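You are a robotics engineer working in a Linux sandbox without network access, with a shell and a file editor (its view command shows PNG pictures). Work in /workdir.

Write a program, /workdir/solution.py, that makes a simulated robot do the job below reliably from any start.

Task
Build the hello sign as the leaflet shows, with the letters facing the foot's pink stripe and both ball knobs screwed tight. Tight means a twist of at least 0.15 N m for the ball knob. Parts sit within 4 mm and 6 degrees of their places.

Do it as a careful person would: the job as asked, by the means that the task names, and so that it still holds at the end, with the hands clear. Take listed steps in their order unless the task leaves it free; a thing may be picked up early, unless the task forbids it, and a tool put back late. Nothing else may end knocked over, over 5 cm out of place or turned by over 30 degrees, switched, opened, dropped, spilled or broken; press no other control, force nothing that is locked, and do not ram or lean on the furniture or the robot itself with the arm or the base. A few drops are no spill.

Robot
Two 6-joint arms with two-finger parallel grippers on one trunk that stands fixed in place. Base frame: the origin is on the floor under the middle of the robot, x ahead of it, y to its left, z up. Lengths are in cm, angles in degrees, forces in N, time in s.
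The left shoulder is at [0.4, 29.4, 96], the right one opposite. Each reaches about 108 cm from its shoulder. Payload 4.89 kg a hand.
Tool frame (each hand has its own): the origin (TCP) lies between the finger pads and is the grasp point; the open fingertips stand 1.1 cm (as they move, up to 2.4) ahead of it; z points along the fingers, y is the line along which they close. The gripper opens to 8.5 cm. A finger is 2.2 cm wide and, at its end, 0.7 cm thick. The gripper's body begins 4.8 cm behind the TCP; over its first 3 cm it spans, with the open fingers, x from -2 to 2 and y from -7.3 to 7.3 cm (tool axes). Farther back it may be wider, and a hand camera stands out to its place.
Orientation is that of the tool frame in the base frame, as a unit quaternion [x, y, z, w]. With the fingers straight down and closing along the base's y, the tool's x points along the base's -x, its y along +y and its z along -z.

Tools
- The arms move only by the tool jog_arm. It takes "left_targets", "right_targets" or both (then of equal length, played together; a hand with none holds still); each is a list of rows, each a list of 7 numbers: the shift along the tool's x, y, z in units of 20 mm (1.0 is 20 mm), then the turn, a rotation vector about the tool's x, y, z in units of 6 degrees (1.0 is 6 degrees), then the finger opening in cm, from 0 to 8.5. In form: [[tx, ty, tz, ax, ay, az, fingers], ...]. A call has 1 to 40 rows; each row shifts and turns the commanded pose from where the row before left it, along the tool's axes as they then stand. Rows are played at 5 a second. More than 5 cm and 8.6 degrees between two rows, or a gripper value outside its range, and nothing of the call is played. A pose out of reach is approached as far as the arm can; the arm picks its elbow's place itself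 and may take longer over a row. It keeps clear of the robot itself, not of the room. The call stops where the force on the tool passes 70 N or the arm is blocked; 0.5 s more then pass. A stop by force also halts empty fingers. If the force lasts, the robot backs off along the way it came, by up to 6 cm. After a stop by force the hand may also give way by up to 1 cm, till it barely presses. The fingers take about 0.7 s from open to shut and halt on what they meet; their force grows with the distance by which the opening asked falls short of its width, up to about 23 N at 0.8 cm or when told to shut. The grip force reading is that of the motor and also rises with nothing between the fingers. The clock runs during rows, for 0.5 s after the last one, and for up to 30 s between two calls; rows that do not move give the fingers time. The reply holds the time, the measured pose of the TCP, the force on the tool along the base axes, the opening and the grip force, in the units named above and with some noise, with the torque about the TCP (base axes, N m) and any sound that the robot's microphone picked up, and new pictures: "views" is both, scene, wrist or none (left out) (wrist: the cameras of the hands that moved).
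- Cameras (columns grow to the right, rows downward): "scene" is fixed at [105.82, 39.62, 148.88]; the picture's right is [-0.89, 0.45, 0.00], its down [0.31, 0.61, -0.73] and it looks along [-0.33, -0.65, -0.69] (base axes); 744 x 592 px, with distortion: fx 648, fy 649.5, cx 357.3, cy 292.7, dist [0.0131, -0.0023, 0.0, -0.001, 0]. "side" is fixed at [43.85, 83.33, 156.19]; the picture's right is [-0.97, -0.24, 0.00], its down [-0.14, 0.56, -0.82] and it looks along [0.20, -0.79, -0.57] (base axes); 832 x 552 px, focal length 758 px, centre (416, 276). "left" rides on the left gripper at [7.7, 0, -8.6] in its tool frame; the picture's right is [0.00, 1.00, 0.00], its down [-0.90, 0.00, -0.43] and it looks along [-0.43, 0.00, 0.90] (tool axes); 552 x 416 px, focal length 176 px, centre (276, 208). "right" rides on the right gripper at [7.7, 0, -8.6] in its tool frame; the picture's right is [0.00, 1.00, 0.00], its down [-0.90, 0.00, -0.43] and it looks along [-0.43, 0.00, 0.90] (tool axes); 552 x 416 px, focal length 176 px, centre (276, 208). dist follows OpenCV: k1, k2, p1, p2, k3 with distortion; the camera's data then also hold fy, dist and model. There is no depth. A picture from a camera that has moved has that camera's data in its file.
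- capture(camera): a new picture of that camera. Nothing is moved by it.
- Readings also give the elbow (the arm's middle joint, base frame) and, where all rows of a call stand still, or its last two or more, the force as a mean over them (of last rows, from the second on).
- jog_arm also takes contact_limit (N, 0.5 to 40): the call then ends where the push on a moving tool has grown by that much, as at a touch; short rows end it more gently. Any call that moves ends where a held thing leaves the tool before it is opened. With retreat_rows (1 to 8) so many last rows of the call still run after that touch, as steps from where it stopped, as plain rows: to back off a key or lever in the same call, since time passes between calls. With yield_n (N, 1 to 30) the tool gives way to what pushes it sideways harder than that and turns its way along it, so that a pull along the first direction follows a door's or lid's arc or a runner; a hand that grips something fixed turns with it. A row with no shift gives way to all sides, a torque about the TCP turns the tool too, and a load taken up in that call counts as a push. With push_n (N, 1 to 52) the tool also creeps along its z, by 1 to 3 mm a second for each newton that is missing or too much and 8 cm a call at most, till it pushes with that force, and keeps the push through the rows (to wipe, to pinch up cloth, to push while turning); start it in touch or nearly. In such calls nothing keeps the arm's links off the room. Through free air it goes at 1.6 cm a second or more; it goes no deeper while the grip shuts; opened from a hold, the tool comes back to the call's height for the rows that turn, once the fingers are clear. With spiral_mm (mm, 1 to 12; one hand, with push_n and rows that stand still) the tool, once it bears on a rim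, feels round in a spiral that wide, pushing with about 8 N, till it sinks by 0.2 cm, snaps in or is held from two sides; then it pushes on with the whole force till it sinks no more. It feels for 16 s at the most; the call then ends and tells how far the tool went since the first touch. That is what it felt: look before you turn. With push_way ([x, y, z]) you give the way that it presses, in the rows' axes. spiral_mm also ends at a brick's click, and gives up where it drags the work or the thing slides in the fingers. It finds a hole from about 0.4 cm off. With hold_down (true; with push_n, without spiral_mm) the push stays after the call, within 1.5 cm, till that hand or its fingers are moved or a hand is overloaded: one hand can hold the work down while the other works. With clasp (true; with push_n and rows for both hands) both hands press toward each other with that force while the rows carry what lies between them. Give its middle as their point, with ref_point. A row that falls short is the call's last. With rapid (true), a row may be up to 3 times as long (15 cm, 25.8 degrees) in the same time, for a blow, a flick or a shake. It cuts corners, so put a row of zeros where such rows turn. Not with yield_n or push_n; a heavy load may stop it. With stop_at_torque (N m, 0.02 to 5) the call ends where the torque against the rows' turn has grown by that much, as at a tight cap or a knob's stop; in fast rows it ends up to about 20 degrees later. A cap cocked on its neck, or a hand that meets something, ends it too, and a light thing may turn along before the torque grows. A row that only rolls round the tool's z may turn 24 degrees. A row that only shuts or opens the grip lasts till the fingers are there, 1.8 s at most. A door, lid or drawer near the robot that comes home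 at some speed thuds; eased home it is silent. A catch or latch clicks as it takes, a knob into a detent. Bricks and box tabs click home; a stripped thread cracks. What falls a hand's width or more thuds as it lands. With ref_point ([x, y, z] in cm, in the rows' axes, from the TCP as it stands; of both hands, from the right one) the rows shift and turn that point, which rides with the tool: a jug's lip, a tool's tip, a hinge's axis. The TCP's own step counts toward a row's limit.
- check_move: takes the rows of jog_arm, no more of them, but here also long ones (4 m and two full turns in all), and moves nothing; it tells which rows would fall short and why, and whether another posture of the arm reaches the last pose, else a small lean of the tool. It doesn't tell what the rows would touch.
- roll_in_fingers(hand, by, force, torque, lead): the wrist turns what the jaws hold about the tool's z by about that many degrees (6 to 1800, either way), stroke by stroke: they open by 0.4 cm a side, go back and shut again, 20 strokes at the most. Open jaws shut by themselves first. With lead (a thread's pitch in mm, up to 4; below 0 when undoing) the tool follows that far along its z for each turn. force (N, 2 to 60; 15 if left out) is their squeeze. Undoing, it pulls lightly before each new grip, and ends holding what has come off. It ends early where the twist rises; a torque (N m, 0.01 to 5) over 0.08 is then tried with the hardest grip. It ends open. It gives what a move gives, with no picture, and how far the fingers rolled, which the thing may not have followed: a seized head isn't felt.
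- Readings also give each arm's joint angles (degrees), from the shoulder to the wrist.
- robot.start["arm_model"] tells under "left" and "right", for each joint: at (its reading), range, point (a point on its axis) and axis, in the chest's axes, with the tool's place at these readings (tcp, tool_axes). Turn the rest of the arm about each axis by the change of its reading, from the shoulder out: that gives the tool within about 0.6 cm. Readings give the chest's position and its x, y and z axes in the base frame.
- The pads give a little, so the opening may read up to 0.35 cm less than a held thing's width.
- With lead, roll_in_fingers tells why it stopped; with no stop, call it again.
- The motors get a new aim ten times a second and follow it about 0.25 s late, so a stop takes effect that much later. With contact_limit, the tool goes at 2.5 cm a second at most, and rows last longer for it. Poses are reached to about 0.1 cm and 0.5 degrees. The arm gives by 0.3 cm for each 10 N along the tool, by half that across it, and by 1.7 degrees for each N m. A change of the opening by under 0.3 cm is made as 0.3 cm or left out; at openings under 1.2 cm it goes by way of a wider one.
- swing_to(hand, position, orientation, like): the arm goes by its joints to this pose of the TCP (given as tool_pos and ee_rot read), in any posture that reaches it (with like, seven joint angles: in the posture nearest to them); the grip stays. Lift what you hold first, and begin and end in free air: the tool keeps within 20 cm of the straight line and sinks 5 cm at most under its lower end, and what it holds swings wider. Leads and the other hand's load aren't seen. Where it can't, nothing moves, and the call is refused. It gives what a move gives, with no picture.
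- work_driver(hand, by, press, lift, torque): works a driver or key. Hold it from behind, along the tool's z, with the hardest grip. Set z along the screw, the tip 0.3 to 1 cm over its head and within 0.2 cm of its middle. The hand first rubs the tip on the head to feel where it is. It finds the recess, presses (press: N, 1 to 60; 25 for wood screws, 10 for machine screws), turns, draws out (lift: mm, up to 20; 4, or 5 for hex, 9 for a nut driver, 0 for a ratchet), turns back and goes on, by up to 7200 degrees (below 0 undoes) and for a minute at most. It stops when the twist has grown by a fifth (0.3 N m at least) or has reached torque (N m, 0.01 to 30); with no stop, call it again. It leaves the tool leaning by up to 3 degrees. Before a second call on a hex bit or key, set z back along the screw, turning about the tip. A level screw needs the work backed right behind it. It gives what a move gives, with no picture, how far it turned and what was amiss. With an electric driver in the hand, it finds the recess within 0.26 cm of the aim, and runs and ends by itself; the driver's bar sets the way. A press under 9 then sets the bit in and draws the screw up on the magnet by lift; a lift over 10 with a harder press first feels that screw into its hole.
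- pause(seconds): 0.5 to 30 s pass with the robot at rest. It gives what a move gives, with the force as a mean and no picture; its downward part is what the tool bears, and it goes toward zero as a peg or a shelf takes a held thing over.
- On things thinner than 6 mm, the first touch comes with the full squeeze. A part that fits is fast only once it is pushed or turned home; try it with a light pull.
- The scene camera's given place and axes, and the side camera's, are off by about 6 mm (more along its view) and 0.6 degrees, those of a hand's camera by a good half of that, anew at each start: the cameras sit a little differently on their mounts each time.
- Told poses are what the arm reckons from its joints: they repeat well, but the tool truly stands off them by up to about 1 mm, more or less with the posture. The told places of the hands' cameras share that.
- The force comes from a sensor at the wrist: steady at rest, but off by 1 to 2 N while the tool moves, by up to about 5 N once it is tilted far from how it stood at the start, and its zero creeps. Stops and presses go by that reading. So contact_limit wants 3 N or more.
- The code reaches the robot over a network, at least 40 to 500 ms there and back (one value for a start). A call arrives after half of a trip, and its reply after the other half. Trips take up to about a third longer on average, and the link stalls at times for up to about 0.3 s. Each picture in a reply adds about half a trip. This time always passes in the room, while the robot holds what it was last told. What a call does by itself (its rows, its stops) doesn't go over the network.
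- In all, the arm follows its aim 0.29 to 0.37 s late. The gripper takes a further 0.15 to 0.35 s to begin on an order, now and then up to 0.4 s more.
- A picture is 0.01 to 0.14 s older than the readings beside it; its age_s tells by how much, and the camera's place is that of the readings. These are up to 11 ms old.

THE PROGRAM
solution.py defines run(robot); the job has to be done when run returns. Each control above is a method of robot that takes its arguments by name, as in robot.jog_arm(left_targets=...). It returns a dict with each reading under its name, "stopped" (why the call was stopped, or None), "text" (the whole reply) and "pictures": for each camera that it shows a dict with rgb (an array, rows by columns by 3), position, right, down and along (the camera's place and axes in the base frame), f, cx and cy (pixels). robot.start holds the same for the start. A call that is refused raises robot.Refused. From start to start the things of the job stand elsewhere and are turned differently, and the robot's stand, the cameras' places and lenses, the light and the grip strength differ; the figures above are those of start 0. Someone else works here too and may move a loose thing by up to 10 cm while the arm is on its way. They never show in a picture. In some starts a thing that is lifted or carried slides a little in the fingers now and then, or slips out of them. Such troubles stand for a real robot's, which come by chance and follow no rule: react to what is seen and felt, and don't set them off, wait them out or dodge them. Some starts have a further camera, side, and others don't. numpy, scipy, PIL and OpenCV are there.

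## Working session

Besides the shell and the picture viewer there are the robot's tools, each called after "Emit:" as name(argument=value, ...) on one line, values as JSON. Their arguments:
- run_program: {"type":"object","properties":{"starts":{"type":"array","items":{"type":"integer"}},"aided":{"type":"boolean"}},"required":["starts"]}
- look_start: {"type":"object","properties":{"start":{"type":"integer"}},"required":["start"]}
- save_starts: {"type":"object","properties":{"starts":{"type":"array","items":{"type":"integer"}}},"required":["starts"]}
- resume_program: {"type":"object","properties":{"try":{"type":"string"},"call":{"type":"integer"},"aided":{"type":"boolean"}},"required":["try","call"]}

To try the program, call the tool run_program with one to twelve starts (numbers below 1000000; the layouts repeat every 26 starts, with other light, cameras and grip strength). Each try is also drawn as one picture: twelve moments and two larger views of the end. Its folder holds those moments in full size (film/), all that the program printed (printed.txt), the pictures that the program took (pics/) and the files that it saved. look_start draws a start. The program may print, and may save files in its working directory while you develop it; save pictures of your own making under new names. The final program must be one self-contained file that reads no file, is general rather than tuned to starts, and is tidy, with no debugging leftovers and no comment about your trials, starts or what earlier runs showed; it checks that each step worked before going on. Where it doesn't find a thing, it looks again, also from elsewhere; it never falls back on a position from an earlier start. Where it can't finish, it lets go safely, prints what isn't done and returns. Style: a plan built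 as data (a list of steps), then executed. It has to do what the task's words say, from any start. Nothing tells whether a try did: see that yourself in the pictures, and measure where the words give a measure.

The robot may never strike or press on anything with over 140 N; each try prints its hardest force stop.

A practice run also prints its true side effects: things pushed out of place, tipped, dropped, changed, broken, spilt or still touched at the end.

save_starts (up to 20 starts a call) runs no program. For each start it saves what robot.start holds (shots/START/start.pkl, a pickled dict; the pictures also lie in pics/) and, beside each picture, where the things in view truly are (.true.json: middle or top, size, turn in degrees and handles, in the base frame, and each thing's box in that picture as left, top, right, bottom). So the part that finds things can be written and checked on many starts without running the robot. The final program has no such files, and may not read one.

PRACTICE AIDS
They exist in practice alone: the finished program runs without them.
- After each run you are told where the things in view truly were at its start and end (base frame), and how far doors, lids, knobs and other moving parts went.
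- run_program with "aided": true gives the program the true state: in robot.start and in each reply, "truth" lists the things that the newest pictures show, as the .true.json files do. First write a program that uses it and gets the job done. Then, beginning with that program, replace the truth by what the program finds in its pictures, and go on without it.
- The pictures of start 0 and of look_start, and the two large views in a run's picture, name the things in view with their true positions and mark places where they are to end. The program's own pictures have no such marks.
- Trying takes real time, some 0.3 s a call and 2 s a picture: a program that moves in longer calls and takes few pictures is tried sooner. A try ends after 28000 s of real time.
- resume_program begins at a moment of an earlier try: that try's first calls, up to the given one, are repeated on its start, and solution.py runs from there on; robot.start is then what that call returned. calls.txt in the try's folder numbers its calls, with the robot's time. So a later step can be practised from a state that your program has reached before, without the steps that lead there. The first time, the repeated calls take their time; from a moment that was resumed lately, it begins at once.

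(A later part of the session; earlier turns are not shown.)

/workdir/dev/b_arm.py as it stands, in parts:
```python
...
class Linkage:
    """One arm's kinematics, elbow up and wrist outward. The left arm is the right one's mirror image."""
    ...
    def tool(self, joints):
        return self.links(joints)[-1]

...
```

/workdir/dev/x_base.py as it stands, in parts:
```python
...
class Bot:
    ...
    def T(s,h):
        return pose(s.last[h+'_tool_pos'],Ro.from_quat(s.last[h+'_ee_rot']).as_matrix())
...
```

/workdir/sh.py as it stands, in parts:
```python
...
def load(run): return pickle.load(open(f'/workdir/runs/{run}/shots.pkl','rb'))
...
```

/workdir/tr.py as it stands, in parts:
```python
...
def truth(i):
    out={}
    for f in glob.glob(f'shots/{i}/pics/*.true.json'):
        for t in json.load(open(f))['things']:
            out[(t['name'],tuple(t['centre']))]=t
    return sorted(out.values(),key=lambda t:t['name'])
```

```bash
cd /workdir; cat dev/x_base.py dev/x6.py tr.py sh.py
```

```text
import numpy as np, cv2, pickle, time, os
from scipy.spatial.transform import Rotation as Ro
np.set_printoptions(precision=2,suppress=True,linewidth=170)
def rot(a,deg): 
    a=np.array(a,float);return Ro.from_rotvec(a/np.linalg.norm(a)*np.radians(deg)).as_matrix()
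def inv(T): return np.linalg.inv(T)
def frame(z,y):
    z=unit(z);y=np.array(y,float);y=unit(y-z*(y@z));return np.column_stack([np.cross(y,z),y,z])
CAM=pose([7.7,0,-8.6],np.array([[0,1,0],[-.9028,0,-.43],[-.43,0,.9028]]).T)
class Bot:
    def __init__(s,robot):
        s.r=robot;s.last=robot.start;s.gap={'left':8.5,'right':8.5};s.shots=[];s.cmd={h:s.T(h) for h in ('left','right')}
    def T(s,h):
        return pose(s.last[h+'_tool_pos'],Ro.from_quat(s.last[h+'_ee_rot']).as_matrix())
    def rows(s,h,goal,gap=None,step=4.,turn=8.):
        T=s.cmd[h];d=goal[:3,3]-T[:3,3];rv=Ro.from_matrix(T[:3,:3].T@goal[:3,:3]).as_rotvec()
        n=int(max(1,np.ceil(np.linalg.norm(d)/step),np.ceil(np.degrees(np.linalg.norm(rv))/turn)))
        if gap is not None:s.gap[h]=gap
        out=[];R=T[:3,:3]
        for i in range(n):
            out.append([*map(float,R.T@d/n/2),*map(float,np.degrees(rv)/n/6),float(s.gap[h])]);R=R@Ro.from_rotvec(rv/n).as_matrix()
        return out
    def go(s,h,goal,gap=None,step=4.,turn=8.,**kw):
        rows=s.rows(h,goal,gap,step,turn)
        for i in range(0,len(rows),40):
            s.last=s.r.jog_arm(**{h+'_targets':rows[i:i+40]},views='none',**kw)
            if s.last['stopped']:break
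        s.cmd[h]=s.T(h) if s.last['stopped'] else goal.copy()
        e=inv(goal)@s.T(h)
        if s.last['stopped'] or np.linalg.norm(e[:3,3])>.4 or kw: print(h,'go',goal[:3,3],'at',s.T(h)[:3,3],'F',s.last[h+'_contact_force'],'gap',s.last[h+'_finger_gap'],'t',s.last['t'],s.last['stopped'])
    def grip(s,h,gap):
        s.gap[h]=gap
        s.last=s.r.jog_arm(**{h+'_targets':[[0,0,0,0,0,0,gap]]*3},views='none')
        print('grip',s.last[h+'_finger_gap'],s.last[h+'_grasp_force'],s.last['stopped'])
    def cap(s,cam,name):
        r=s.r.capture(camera=cam);p=r['pictures'][cam]
        s.shots.append(dict(name=name,cam=cam,pic=p,r={k:v for k,v in r.items() if k!='pictures'}))
        pickle.dump(s.shots,open('shots.pkl','wb'))
        return r
    def look(s,h,eye,at,y,name):
        C=pose(eye,frame(np.array(at,float)-eye,[0,0,1]))
        z=unit(np.array(at,float)-eye);x=unit(np.array(y,float)-z*(np.array(y)@z));C[:3,:3]=np.column_stack([x,np.cross(z,x),z])
        T=C@inv(CAM);T[:3,:3]=Ro.from_matrix(T[:3,:3]).as_matrix()
        s.go(h,T);return s.cap(h,name)

D=lambda yaw=0,tilt=0:rot([0,0,1],yaw)@rot([0,1,0],-tilt)@np.diag([-1.,1,-1])

def jgo(b,h,T,gap=None):
    L=Linkage(h,b.r.start);q0=np.delete(b.last[h+'_joint angles'],2);q1,ok=L.solve(T)
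    if not ok: print('UNREACH',q1)
    n=int(np.abs(q1-q0).max()/40)+1
    for i in range(1,n+1): b.go(h,L.tool(q0+(q1-q0)*i/n),gap)
def truth(b,name,near,cam='scene'):
    r=b.r.capture(camera=cam)
    t=min([t for t in r['truth'] if t['name']==name],key=lambda t:np.linalg.norm(np.array(t['centre'])-near),default=None)
    print('  truth',t and (name,t['centre'],t['yaw'],t['tilt'],t['foot_top_z']));return t
def raw(b,h,rows,**kw):
    b.last=b.r.jog_arm(**{h+'_targets':rows},views='none',**kw);b.cmd[h]=b.T(h)
    print('raw',kw,'at',b.T(h)[:3,3],'F',b.last[h+'_contact_force'],'Tq',b.last[h+'_wrist_torque'],'t',b.last['t'],b.last['stopped'],{k:v for k,v in b.last.items() if not k.startswith(('left','right','chest','t','stopped','pictures'))})
sn=lambda d:np.sin(np.radians(d));cs=lambda d:np.cos(np.radians(d))
def run(robot):
    b=Bot(robot);tr=robot.start['truth']
    foot=[t for t in tr if t['name']=='sign foot'][0];posts=[t for t in tr if t['name']=='grooved post']
    c=np.array(foot['centre']);h='left' if c[1]>20 else 'right';o='left' if h=='right' else 'right'
    a=45 if c[1]>20 else -45 if c[1]<-55 else 0
    heart=np.array([t for t in tr if t['name']=='heart topper'][0]['centre'])
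    room=pose([*heart[:2],74])@turn(Z,a)@shift(-7,-8)
    Lo=Linkage(o,robot.start);q=np.delete(robot.start[o+'_joint angles'],2)
    jgo(b,o,Lo.tool([q[0],-30,115,85,90,q[5]]))
    L=Linkage(h,robot.start)
    b.go(h,shift(z=106-b.T(h)[2,3])@b.T(h))
    b.cap('scene','scene')
    for i,(u,v,z,yaw,tilt) in enumerate([(12,42,30,0,0),(12,42,27,80,0),(12,42,27,-80,0),(12,26,26,0,0),(24,28,22,0,10),(24,50,20,-20,15),(8,62,24,0,0),(24,62,20,50,10),(15,42,17,0,0)]):
        T=room@pose([u,v,z],D(yaw,tilt))
        while not L.solve(T)[1]:
            d=L.base-T[:3,3];d[2]=0;T=pose(unit(d))@T
        jgo(b,h,T);b.cap(h,'v%d'%i)
    pickle.dump(robot.start,open('start.pkl','wb'))
import json,glob
def truth(i):
    out={}
    for f in glob.glob(f'shots/{i}/pics/*.true.json'):
        for t in json.load(open(f))['things']:
            out[(t['name'],tuple(t['centre']))]=t
    return sorted(out.values(),key=lambda t:t['name'])
import pickle,cv2,numpy as np,sys
def load(run): return pickle.load(open(f'/workdir/runs/{run}/shots.pkl','rb'))
def grid(ims,n):
    h=max(i.shape[0] for i in ims);w=max(i.shape[1] for i in ims)
    ims=[cv2.copyMakeBorder(i,0,h-i.shape[0],0,w-i.shape[1],0) for i in ims]
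    while len(ims)%n: ims.append(ims[0]*0)
    return np.vstack([np.hstack(ims[i:i+n]) for i in range(0,len(ims),n)])
def up(im,f): return cv2.resize(im,None,fx=f,fy=f,interpolation=cv2.INTER_CUBIC)
def save(name,im): cv2.imwrite('/workdir/v/'+name+'.png',im[:,:,::-1])
from scipy.spatial.transform import Rotation as Ro
def toolT(s,h):
    return None
def rect(pic,o,ex,ey,xr,yr,ppc=30,gridstep=1,gamma=.6):
    xs=np.arange(xr[0],xr[1],1/ppc);ys=np.arange(yr[0],yr[1],1/ppc)
    P=np.array(o,float)+xs[None,:,None]*np.array(ex,float)+ys[:,None,None]*np.array(ey,float)
    d=P-pic['position'];z=d@pic['along']
    u=d@pic['right']/z*pic['f']+pic['cx']-.5;v=d@pic['down']/z*pic.get('fy',pic['f'])+pic['cy']-.5
    im=cv2.remap(pic['rgb'],u.astype('f'),v.astype('f'),cv2.INTER_CUBIC)
    im=(255*(im/255.)**gamma).astype(np.uint8)
    if gridstep:
        ov=im.copy()
        for x in np.arange(np.ceil(xr[0]),xr[1],gridstep):
            c=int(round((x-xr[0])*ppc));cv2.line(ov,(c,0),(c,im.shape[0]),(0,255,255) if x else (0,255,0),1)
        for y in np.arange(np.ceil(yr[0]),yr[1],gridstep):
            c=int(round((y-yr[0])*ppc));cv2.line(ov,(0,c),(im.shape[1],c),(0,255,255) if y else (0,255,0),1)
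        im=cv2.addWeighted(im,.7,ov,.3,0)
        for x in np.arange(np.ceil(xr[0]),xr[1],gridstep): cv2.putText(im,'%g'%x,(int((x-xr[0])*ppc)+1,10),0,.35,(0,0,255),1)
        for y in np.arange(np.ceil(yr[0]),yr[1],gridstep): cv2.putText(im,'%g'%y,(1,int((y-yr[0])*ppc)-1),0,.35,(0,0,255),1)
    return im
```

View /workdir/start0/pics/000_scene.png

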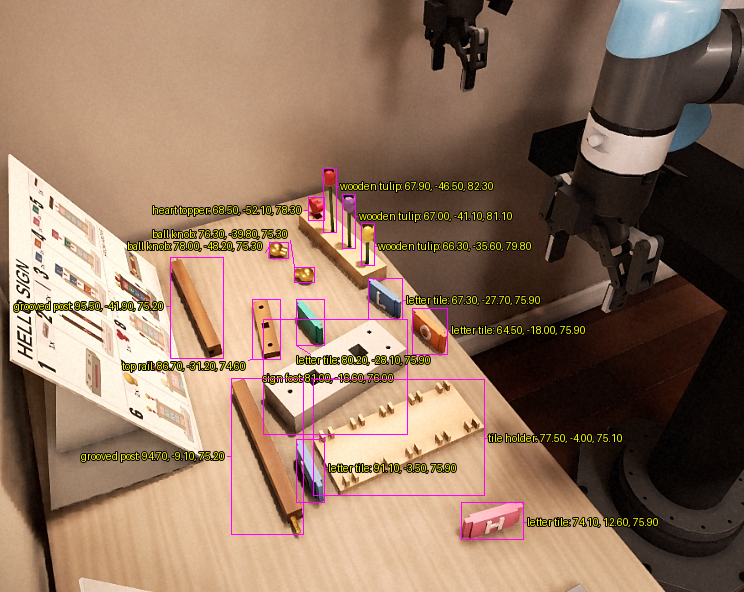

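```bash
cd /workdir; ls v; cat shots/0/pics/000_scene.true.json | head -c 2500; echo; python -c "
from tr import truth
for i in [2,4,14]:
    print(i)
    for t in truth(i): print('  ',t['name'],t['centre'],t.get('yaw'),t.get('tilt'),t.get('size'))
"
```

```text
a.png
b.png
m0.png
m1.png
m2.png
{"time_s": 0.0, "things": [{"name": "sign foot", "centre": [81.0, -16.6, 76.0], "size": [20.0, 8.0, 4.0], "yaw": 12.0, "tilt": 0, "foot_top_z": [74.0, 78.0], "box": [263, 319, 407, 434]}, {"name": "grooved post", "centre": [94.7, -9.1, 75.2], "size": [2.0, 2.4, 24.7], "yaw": 179.0, "tilt": 90, "foot_top_z": [74.0, 76.4], "box": [231, 378, 303, 534]}, {"name": "grooved post", "centre": [95.5, -41.9, 75.2], "size": [2.0, 2.4, 24.7], "yaw": 0.0, "tilt": 90, "foot_top_z": [74.0, 76.4], "box": [170, 257, 223, 358]}, {"name": "letter tile", "centre": [64.5, -18.0, 75.9], "size": [7.4, 1.4, 3.8], "yaw": 99.0, "tilt": 0, "foot_top_z": [74.0, 77.8], "box": [412, 308, 447, 354]}, {"name": "letter tile", "centre": [67.3, -27.7, 75.9], "size": [7.4, 1.4, 3.8], "yaw": 105.0, "tilt": 0, "foot_top_z": [74.0, 77.8], "box": [368, 278, 402, 319]}, {"name": "letter tile", "centre": [91.1, -3.5, 75.9], "size": [7.4, 1.4, 3.8], "yaw": 89.0, "tilt": 0, "foot_top_z": [74.0, 77.8], "box": [296, 439, 324, 502]}, {"name": "letter tile", "centre": [80.2, -28.1, 75.9], "size": [7.4, 1.4, 3.8], "yaw": -84.0, "tilt": 0, "foot_top_z": [74.0, 77.8], "box": [296, 299, 324, 345]}, {"name": "letter tile", "centre": [74.1, 12.6, 75.9], "size": [7.4, 1.4, 3.8], "yaw": 170.0, "tilt": 0, "foot_top_z": [74.0, 77.8], "box": [461, 502, 523, 539]}, {"name": "top rail", "centre": [86.7, -31.2, 74.6], "size": [12.0, 2.6, 1.2], "yaw": 79.0, "tilt": 0, "foot_top_z": [74.0, 75.2], "box": [252, 299, 280, 359]}, {"name": "heart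 topper", "centre": [68.5, -52.1, 78.3], "size": [3.6, 1.4, 4.5], "yaw": -82.0, "tilt": 0, "foot_top_z": [76.1, 80.6], "box": [308, 197, 324, 220]}, {"name": "wooden tulip", "centre": [67.9, -46.5, 82.3], "size": [2.4, 2.4, 15.4], "yaw": -82.0, "tilt": 1, "foot_top_z": [74.6, 90.0], "box": [323, 168, 336, 232]}, {"name": "wooden tulip", "centre": [66.3, -35.6, 79.8], "size": [2.4, 2.4, 10.4], "yaw": -82.0, "tilt": 0, "foot_top_z": [74.6, 85.0], "box": [361, 223, 374, 265]}, {"name": "wooden tulip", "centre": [67.0, -41.1, 81.1], "size": [2.4, 2.4, 12.9], "yaw": -82.0, "tilt": 1, "foot_top_z": [74.6, 87.5], "box": [342, 194, 355, 248]}, {"name": "ball knob", "centre": [78.0, -48.2, 75.3], "size": [2.7, 2.7, 3.2], "yaw": 141.0, "tilt": 75, "foot_top_z": [73.6, 77.0], "box": [269, 242, 288, 258]}, {"name": "ball knob", "centre": [76.3, -39.8, 75.3], "size": [2.7, 2.7, 3.2], "yaw": -51.0, "tilt": 75, "foot_top_z": [73.6, 77.0], "box": [294, 267, 314, 282]}, {"name": "tile holder", "cent
2
   ball knob [57.8, -63.9, 75.2] 114.0 76 [2.7, 2.7, 3.2]
   ball knob [79.6, -55.4, 75.3] 56.0 75 [2.7, 2.7, 3.2]
   grooved post [92.6, -10.8, 75.2] -180.0 90 [2.0, 2.4, 24.7]
   grooved post [91.4, -39.4, 75.2] -4.0 90 [2.0, 2.4, 24.7]
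   heart topper [64.0, -58.7, 78.3] -90.0 0 [3.6, 1.4, 4.5]
   letter tile [74.0, -8.4, 76.8] -63.0 17 [7.4, 1.4, 3.8]
   letter tile [79.0, 0.3, 75.9] 73.0 0 [7.4, 1.4, 3.8]
   letter tile [85.0, -2.5, 75.9] -110.0 0 [7.4, 1.4, 3.8]
   letter tile [58.9, -3.1, 75.9] 69.0 0 [7.4, 1.4, 3.8]
   letter tile [65.2, -23.5, 75.9] 46.0 0 [7.4, 1.4, 3.8]
   sign foot [78.8, -30.1, 76.0] 56.0 0 [20.0, 8.0, 4.0]
   top rail [74.0, -63.3, 74.6] 159.0 0 [12.0, 2.6, 1.2]
   tulip block [64.0, -50.5, 75.6] -90.0 0 [21.6, 5.0, 3.2]
   wooden tulip [64.1, -53.1, 82.3] -90.0 1 [2.4, 2.4, 15.4]
   wooden tulip [64.0, -42.0, 79.8] -90.0 0 [2.4, 2.4, 10.4]
   wooden tulip [63.9, -47.7, 81.1] -90.0 1 [2.4, 2.4, 12.9]
4
   ball knob [91.6, -49.7, 75.3] -106.0 75 [2.7, 2.7, 3.2]
   ball knob [84.0, -31.4, 75.3] -149.0 75 [2.7, 2.7, 3.2]
   grooved post [101.4, -2.7, 75.2] 179.0 90 [2.0, 2.4, 24.7]
   grooved post [100.1, -41.1, 75.2] 1.0 90 [2.0, 2.4, 24.7]
   heart topper [72.8, -53.2, 78.3] -84.0 0 [3.6, 1.4, 4.5]
   letter tile [67.3, -10.5, 75.9] 96.0 0 [7.4, 1.4, 3.8]
   letter tile [70.0, 9.7, 75.9] -83.0 0 [7.4, 1.4, 3.8]
   letter tile [92.3, 10.3, 75.9] -99.0 0 [7.4, 1.4, 3.8]
   letter tile [68.2, 0.0, 75.9] 94.0 0 [7.4, 1.4, 3.8]
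   letter tile [75.8, -17.3, 75.9] 2.0 0 [7.4, 1.4, 3.8]
   sign foot [88.7, -15.9, 76.0] -74.0 0 [20.0, 8.0, 4.0]
   top rail [92.2, -38.1, 74.6] 79.0 0 [12.0, 2.6, 1.2]
   tulip block [71.9, -45.0, 75.6] -84.0 0 [21.6, 5.0, 3.2]
   wooden tulip [72.3, -47.5, 82.3] -84.0 1 [2.4, 2.4, 15.4]
   wooden tulip [71.0, -36.6, 79.8] -84.0 0 [2.4, 2.4, 10.4]
   wooden tulip [71.6, -42.2, 81.1] -84.0 1 [2.4, 2.4, 12.9]
14
   ball knob [86.4, -24.5, 75.3] 50.0 75 [2.7, 2.7, 3.2]
   ball knob [81.5, -42.8, 75.3] 21.0 75 [2.7, 2.7, 3.2]
   grooved post [101.1, -6.7, 75.2] -176.0 90 [2.0, 2.4, 24.7]
   grooved post [99.4, -34.7, 75.2] -2.0 90 [2.0, 2.4, 24.7]
   heart topper [74.7, -52.2, 78.3] -83.0 0 [3.6, 1.4, 4.5]
   letter tile [78.7, -25.7, 75.9] -8.0 0 [7.4, 1.4, 3.8]
   letter tile [84.1, -5.9, 75.9] 98.0 90 [7.4, 1.4, 3.8]
   letter tile [72.7, 14.3, 75.9] -94.0 0 [7.4, 1.4, 3.8]
   letter tile [83.3, 11.7, 75.9] 144.0 0 [7.4, 1.4, 3.8]
   letter tile [96.4, 0.9, 74.7] 95.0 90 [7.4, 1.4, 3.8]
   sign foot [78.4, -16.4, 76.0] -3.0 0 [20.0, 8.0, 4.0]
   top rail [91.2, -34.5, 74.6] 70.0 0 [12.0, 2.6, 1.2]
   tulip block [73.7, -44.1, 75.6] -83.0 0 [21.6, 5.0, 3.2]
   wooden tulip [74.2, -46.6, 82.3] -83.0 1 [2.4, 2.4, 15.4]
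   wooden tulip [72.6, -35.7, 79.8] -83.0 0 [2.4, 2.4, 10.4]
   wooden tulip [73.3, -41.3, 81.1] -83.0 1 [2.4, 2.4, 12.9]
```

View /workdir/v/m0.png

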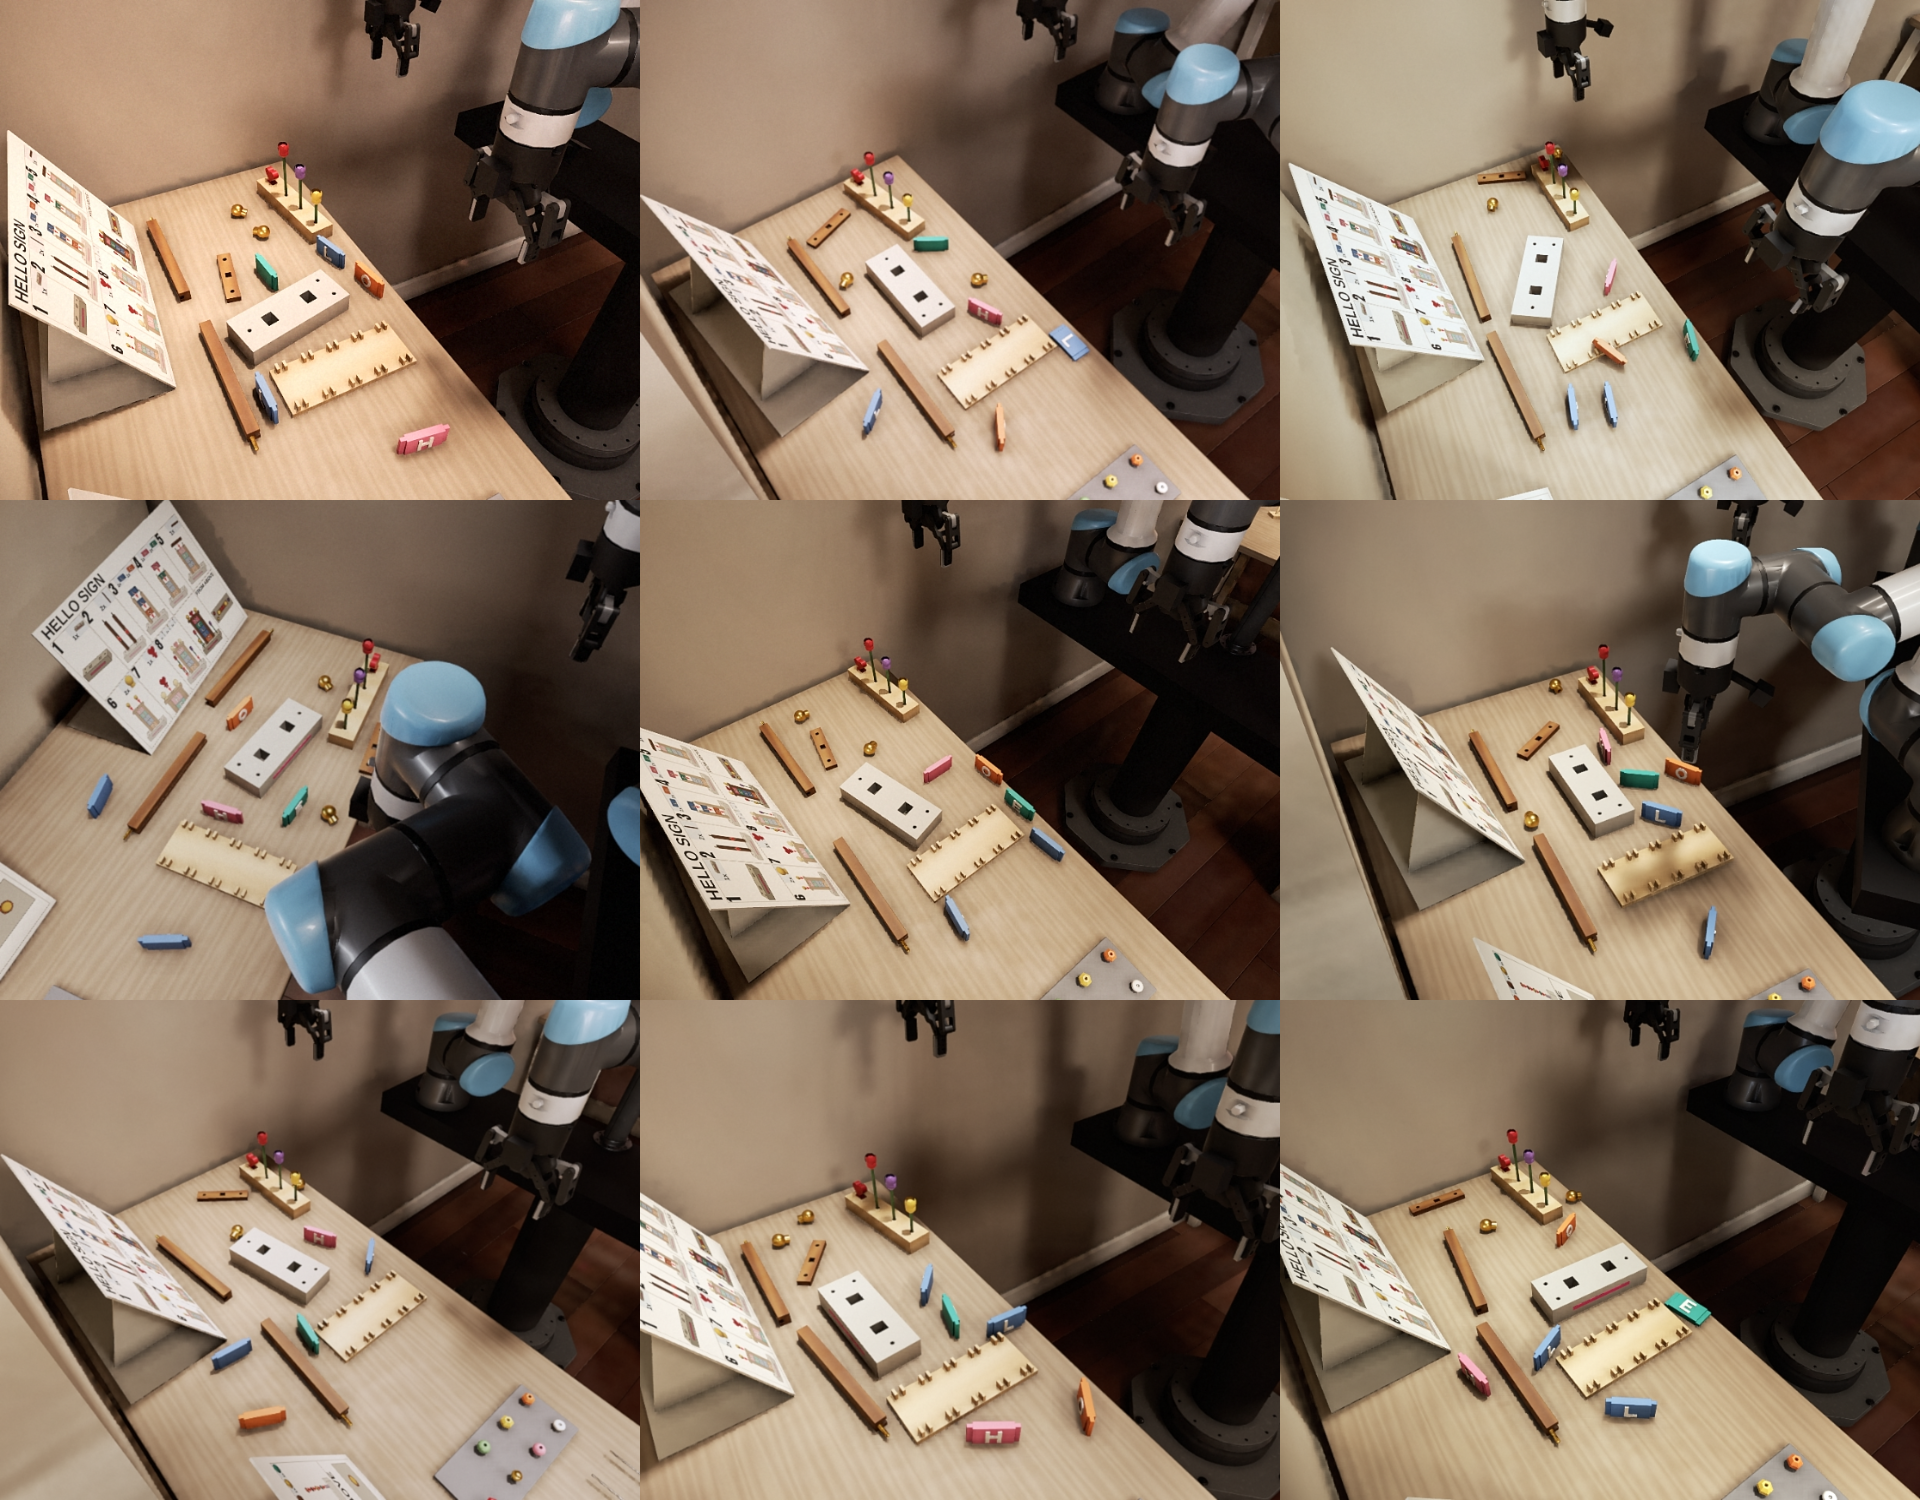

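View /workdir/v/m1.png

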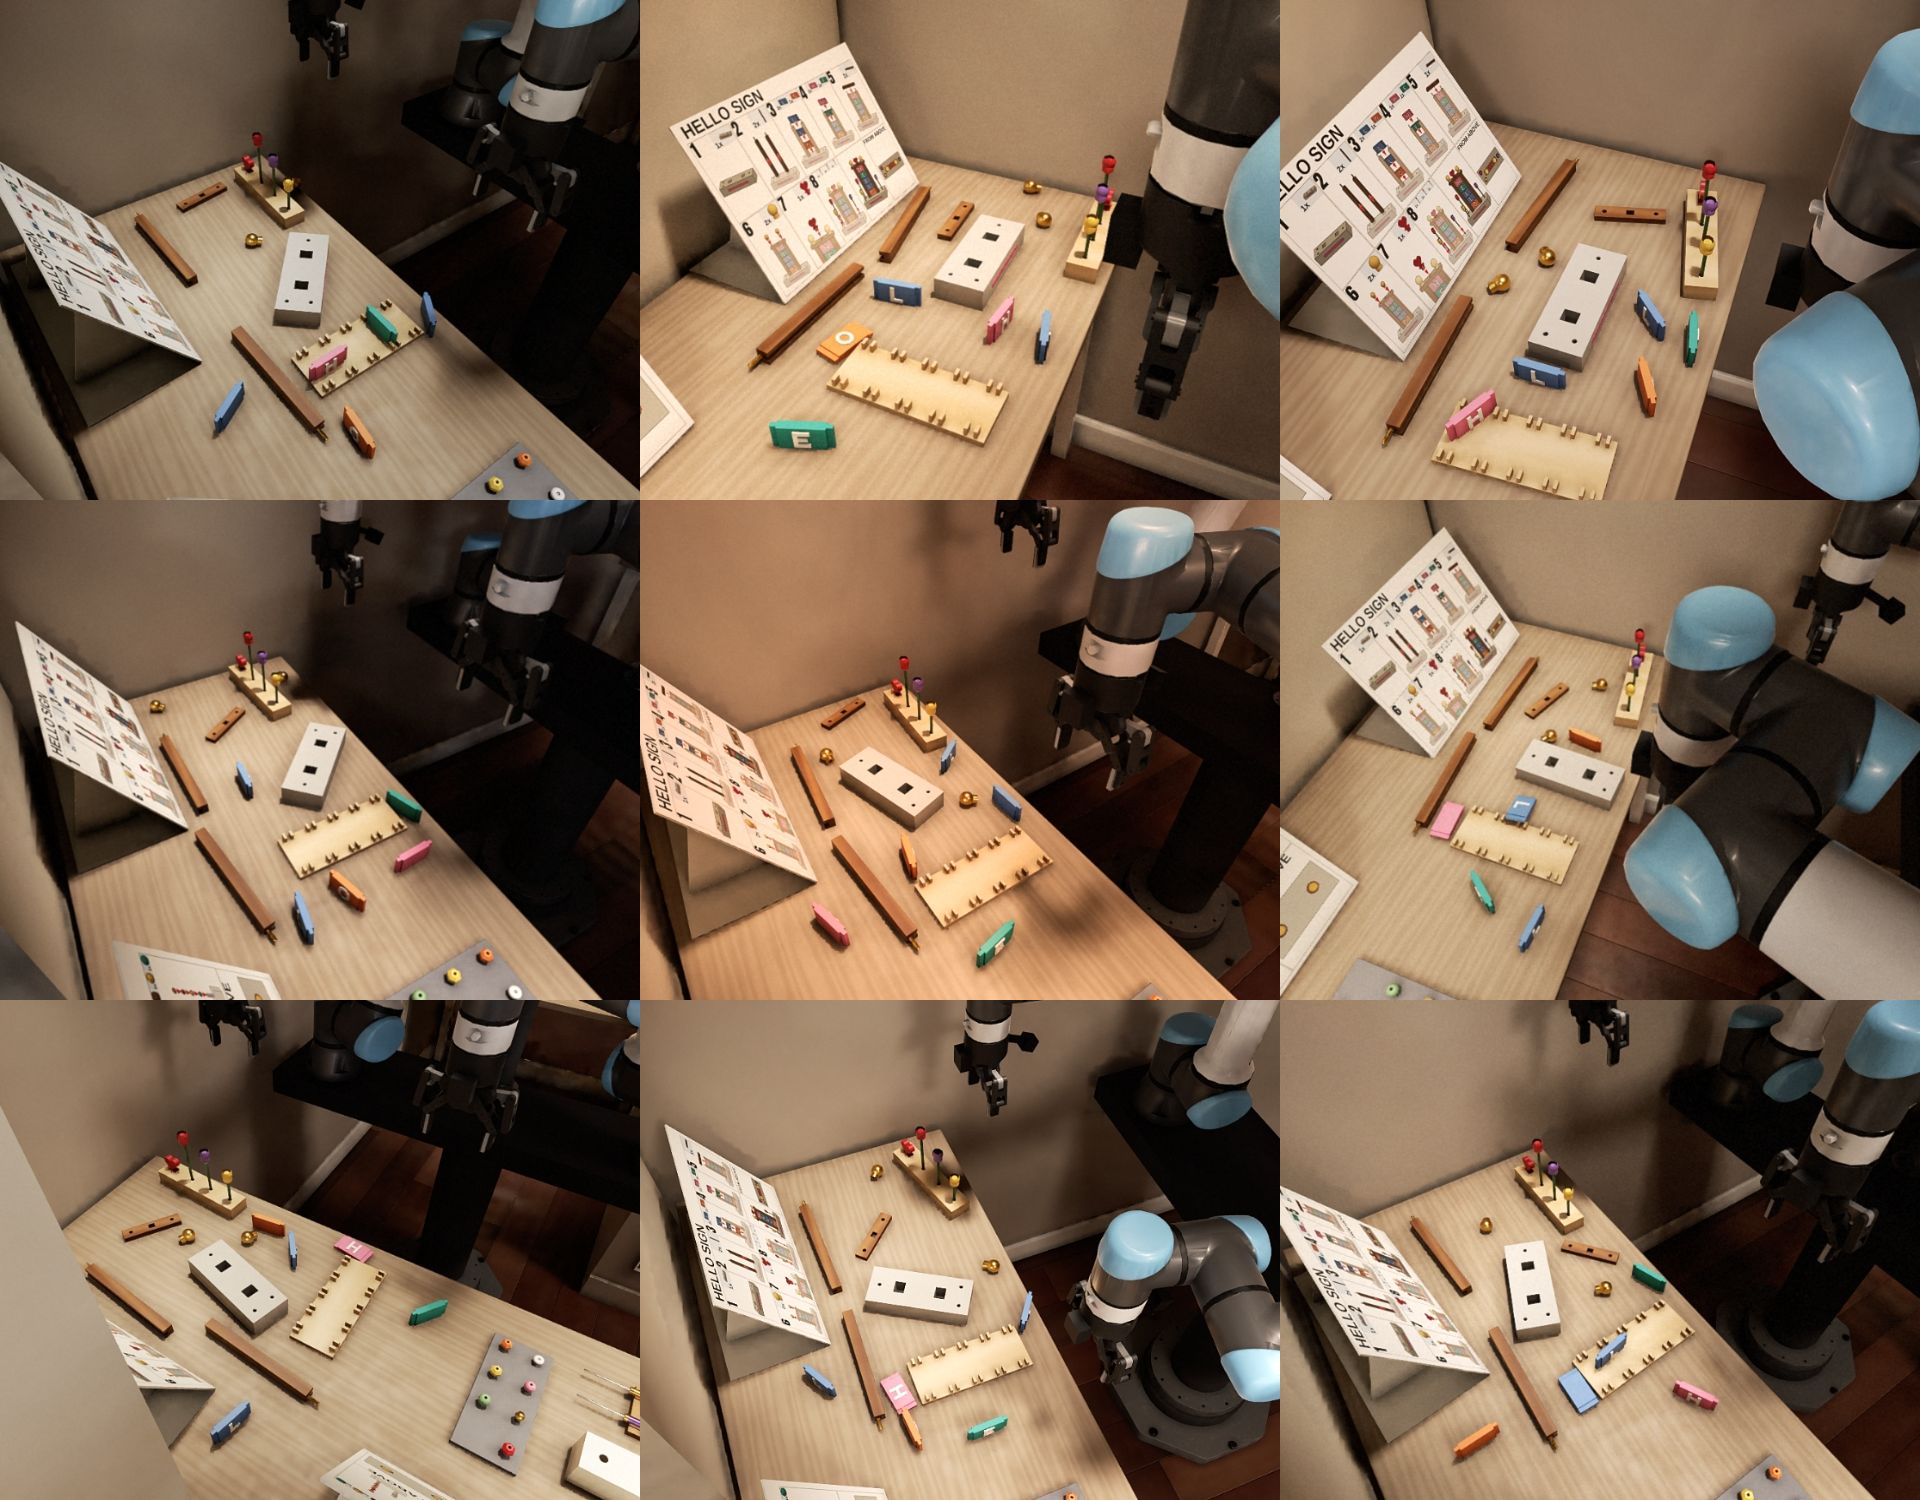

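View /workdir/v/m2.png

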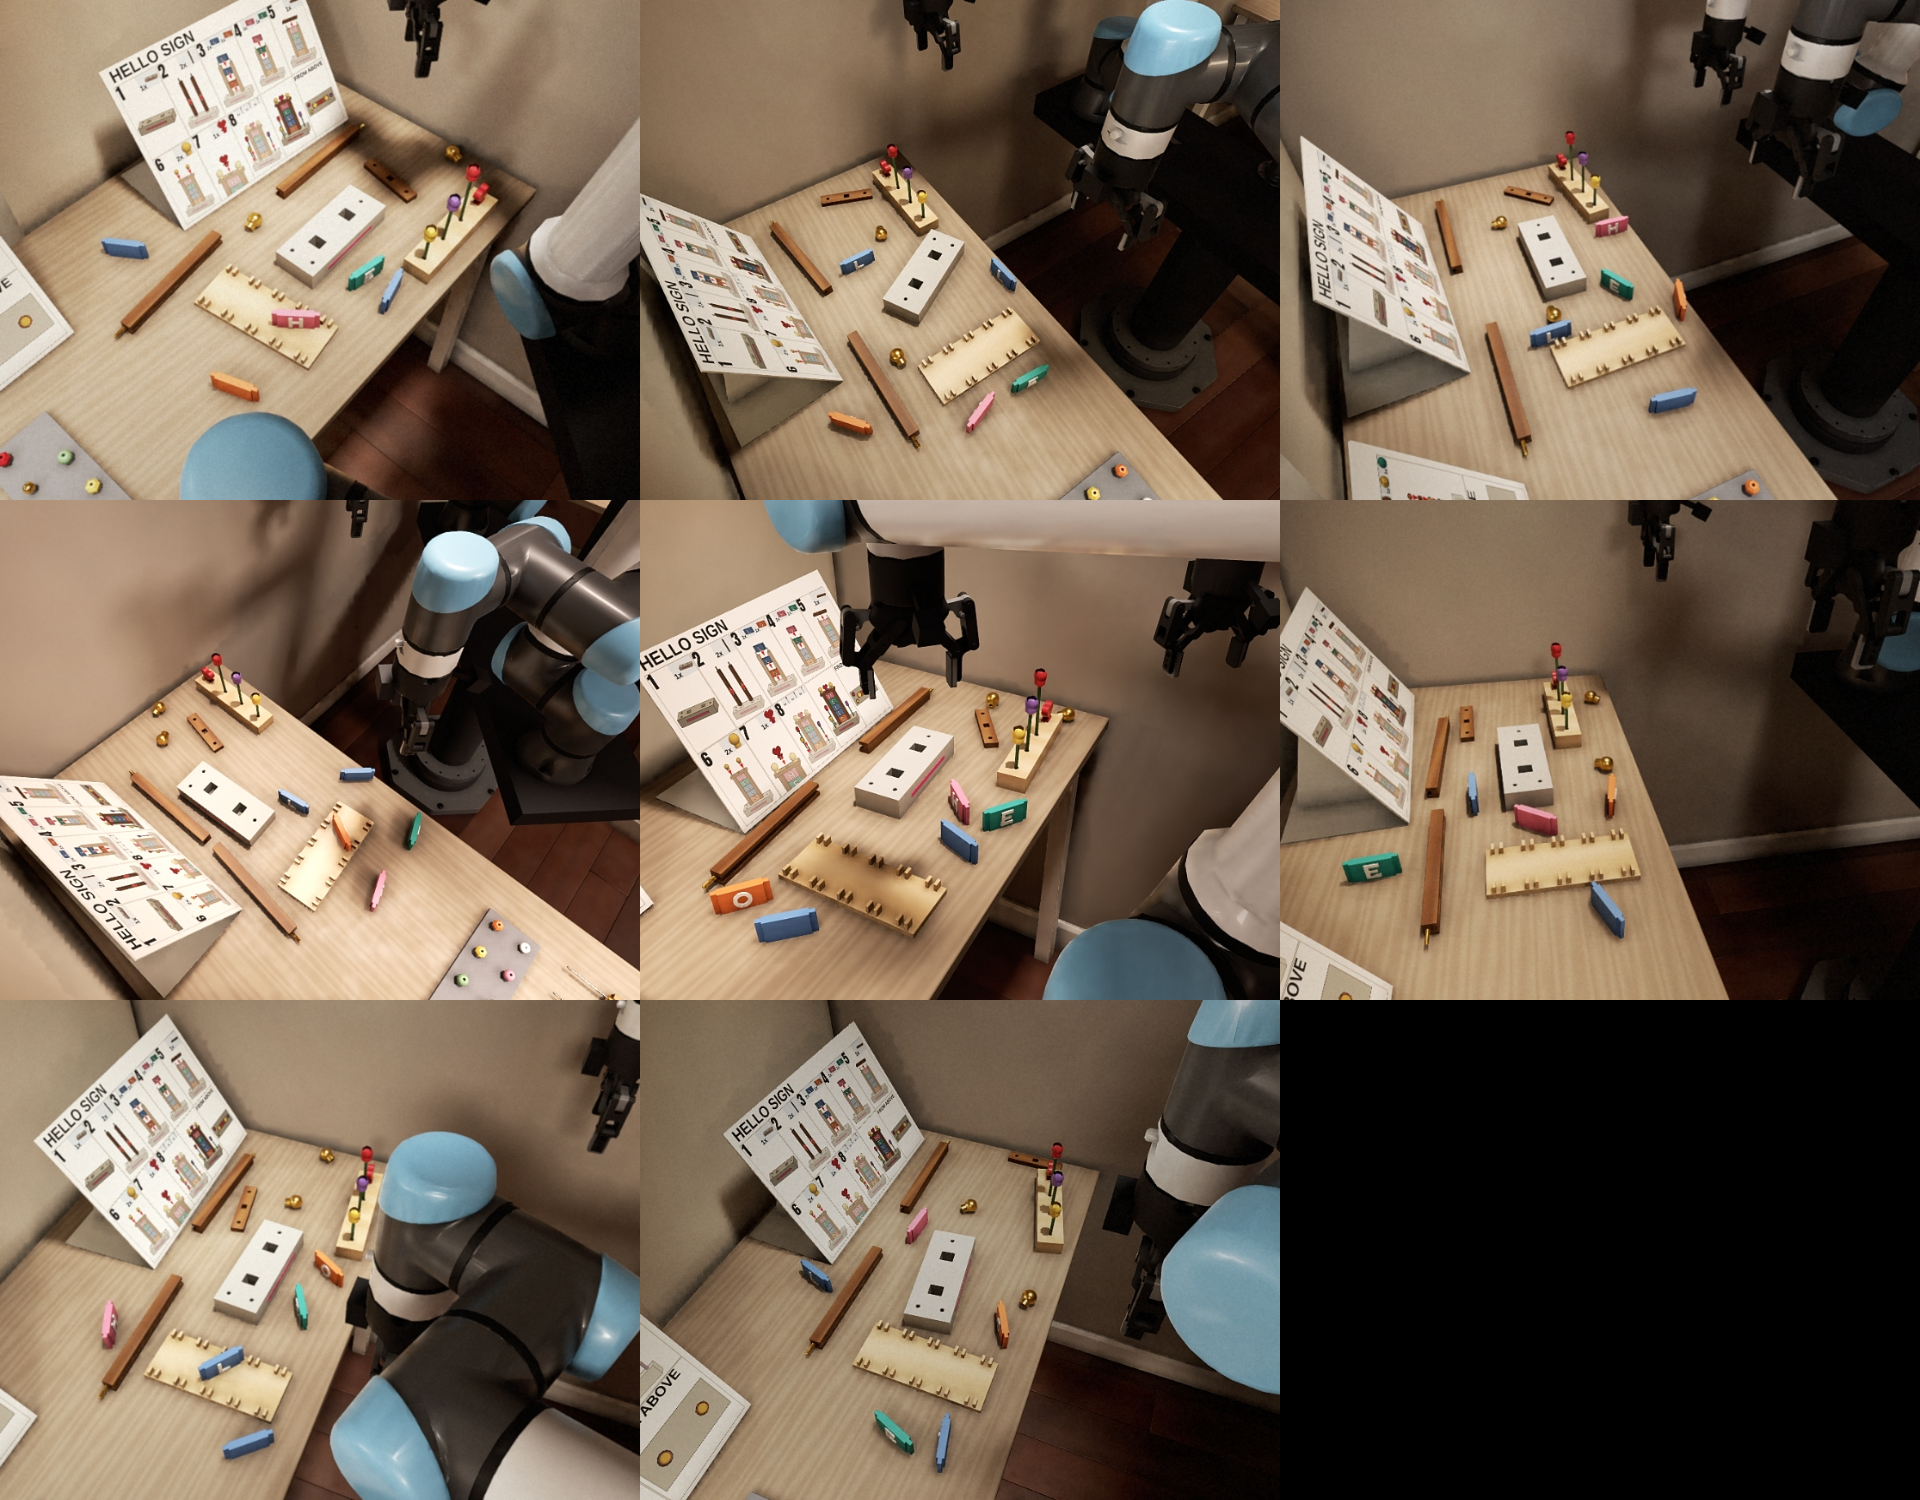

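```bash
cd /workdir; python -c "
import pickle,numpy as np
s=pickle.load(open('shots/0/start.pkl','rb'))
print(s.keys())
print(s['arm_model']['right'])
exec(open('dev/a_geom.py').read());exec(open('dev/b_arm.py').read())
from sh import load
L=Linkage('right',s)
import glob
for i in range(26):
    s=pickle.load(open(f'shots/{i}/start.pkl','rb'))
    for h in ('left','right'):
        L=Linkage(h,s);T=L.tool(np.delete(s[h+'_joint angles'],2));print(i,h[0],np.round(T[:3,3]-s[h+'_tool_pos'],2),np.round(L.base,1),end=' ')
    print()
" | head -14; cat runs/007_start0/printed.txt | tail -20
```

```text
dict_keys(['stopped', 'text', 't', 'left_tool_pos', 'left_ee_rot', 'left_contact_force', 'left_wrist_torque', 'left_finger_gap', 'left_grasp_force', 'left_joint angles', 'left_elbow', 'right_tool_pos', 'right_ee_rot', 'right_contact_force', 'right_wrist_torque', 'right_finger_gap', 'right_grasp_force', 'right_joint angles', 'right_elbow', 'chest position', 'chest axes', 'pictures', 'arm_model'])
{'at': [-26.46, -14.73, 0.0, 120.21, 105.43, 90.02, -26.38], 'range': [[-170.0, 170.0], [-95.0, 112.0], [0.0, 0.0], [2.0, 164.0], [-66.0, 273.0], [-170.0, 170.0], [-175.0, 175.0]], 'point': [[6.0, -42.0, 0.0], [12.15, -29.65, 0.0], [12.15, -29.65, 0.0], [-3.36, -36.56, 41.1], [30.46, -53.39, 30.64], [36.12, -42.02, 30.64], [45.06, -46.48, 20.63]], 'axis': [[0.0, 0.0, 1.0], [0.4455, 0.8953, 0.0], [0.0, 0.0, 0.0], [0.4455, 0.8953, 0.0], [-0.4455, -0.8953, 0.0], [-0.8953, 0.4455, 0.0009], [-0.0009, 0.0, -1.0]], 'slides': [False, False, False, False, False, False, False], 'tcp': [45.05, -46.48, 6.43], 'tool_axes': [[-1.0, 0.0014, 0.0009], [0.0014, 1.0, 0.0], [-0.0009, 0.0, -1.0]]}
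0 l [ 0.02  0.08 -0.01] [ 6. 42. 96.] 0 r [-0.01  0.03 -0.02] [  6. -42.  96.] 
1 l [-0.05  0.01  0.01] [ 6. 42. 96.] 1 r [-0.02  0.02  0.04] [  6. -42.  96.] 
2 l [-0.04  0.03 -0.03] [ 6. 42. 96.] 2 r [-0.   -0.   -0.03] [  6. -42.  96.] 
3 l [-0.02  0.02  0.02] [ 6. 42. 96.] 3 r [ 0.03  0.05 -0.  ] [  6. -42.  96.] 
4 l [0.07 0.02 0.03] [ 6. 42. 96.] 4 r [-0.01 -0.06  0.  ] [  6. -42.  96.] 
5 l [-0.06 -0.   -0.  ] [ 6. 42. 96.] 5 r [-0.06  0.01  0.01] [  6. -42.  96.] 
6 l [ 0.03 -0.    0.  ] [ 6. 42. 96.] 6 r [0.02 0.02 0.04] [  6. -42.  96.] 
7 l [ 0.02  0.02 -0.  ] [ 6. 42. 96.] 7 r [ 0.03  0.04 -0.01] [  6. -42.  96.] 
8 l [-0.01  0.01 -0.01] [ 6. 42. 96.] 8 r [-0.    0.03 -0.05] [  6. -42.  96.] 
9 l [0.02 0.03 0.  ] [ 6. 42. 96.] 9 r [0.02 0.03 0.06] [  6. -42.  96.] 
10 l [-0.03 -0.02  0.06] [ 6. 42. 96.] 10 r [-0.01  0.   -0.01] [  6. -42.  96.] 
11 l [-0.   -0.   -0.02] [ 6. 42. 96.] 11 r [-0.03 -0.03  0.01] [  6. -42.  96.] 
left_elbow: [-9.99, 26.7, 132.31]
right_tool_pos: [84.93, -16.76, 89.39]
right_ee_rot: [0.713, -0.587, -0.293, -0.247]
right_contact_force: [-0.2, -6.8, 8.9]
right_mean force: [-1.01, 0.98, 6.3]
right_wrist_torque: [-0.04, 0.02, 0.13]
right_finger_gap: 2.01
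right_grasp_force: 22.6
right_jo
  truth ('grooved post', [84.7, -15.4, 87.1], -168.0, 2, [74.7, 99.5])
  truth ('sign foot', [81.0, -16.6, 76.1], 12.0, 1, [74.0, 78.2])
grip 4.05 0.0 None
  truth ('grooved post', [84.9, -15.9, 87.0], -168.0, 0, [74.6, 99.3])
grip 2.01 23.5 None
right go [ 85.   -16.85  91.34] at [ 84.92 -16.46  90.89] F [-0.8, 0.9, -1.5] gap 2.01 t 113.5 None
  truth ('grooved post', [84.8, -15.5, 88.5], -169.0, 2, [76.1, 100.9])
  truth ('sign foot', [81.0, -16.6, 76.0], 12.0, 0, [74.0, 78.0])
right go [ 85.   -16.85  88.84] at [ 84.97 -16.49  89.62] F [-1.1, -1.1, -7.0] gap 2.01 t 116.1 stopped in row 7 (right hand): the force on the tool changed by as much as was asked; the commanded pose now lies on the row's line, as far along as the tool got
grip 4.01 0.1 None
  truth ('grooved post', [84.9, -15.8, 87.0], -168.0, 0, [74.6, 99.3])
```

Emit:
look_start(start=0)

```text
t: 0.0
left_tool_pos: [59.79, 3.2, 102.05]
left_ee_rot: [0.0, 1.0, 0.0, 0.0]
left_contact_force: [0.0, 0.0, 0.0]
left_wrist_torque: [0.0, 0.0, 0.0]
left_finger_gap: 8.53
left_grasp_force: 0.0
left_joint angles: [24.1, 23.2, 0.0, 79.8, 103.0, 90.0, 24.1]
left_elbow: [20.99, 34.5, 135.11]
right_tool_pos: [45.05, -46.49, 102.43]
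right_ee_rot: [0.001, 1.0, 0.0, -0.001]
right_contact_force: [0.0, 0.0, 0.0]
right_wrist_torque: [0.0, 0.0, 0.0]
right_finger_gap: 8.53
right_grasp_force: 0.1
right_joint angles: [-26.5, -14.7, 0.0, 120.2, 105.4, 90.0, -26.4]
right_elbow: [-3.39, -36.62, 137.09]
chest position: [-0.0, 0.03, 95.99]
chest axes: [[1.0, 0.0, 0.0], [0.0, 1.0, 0.0], [0.0, 0.0, 1.0]]
pictures: runs/011_start0/pics/000_scene.png, runs/011_start0/pics/000_right.png, runs/011_start0/pics/000_left.png, runs/011_start0/pics/000_side.png
```

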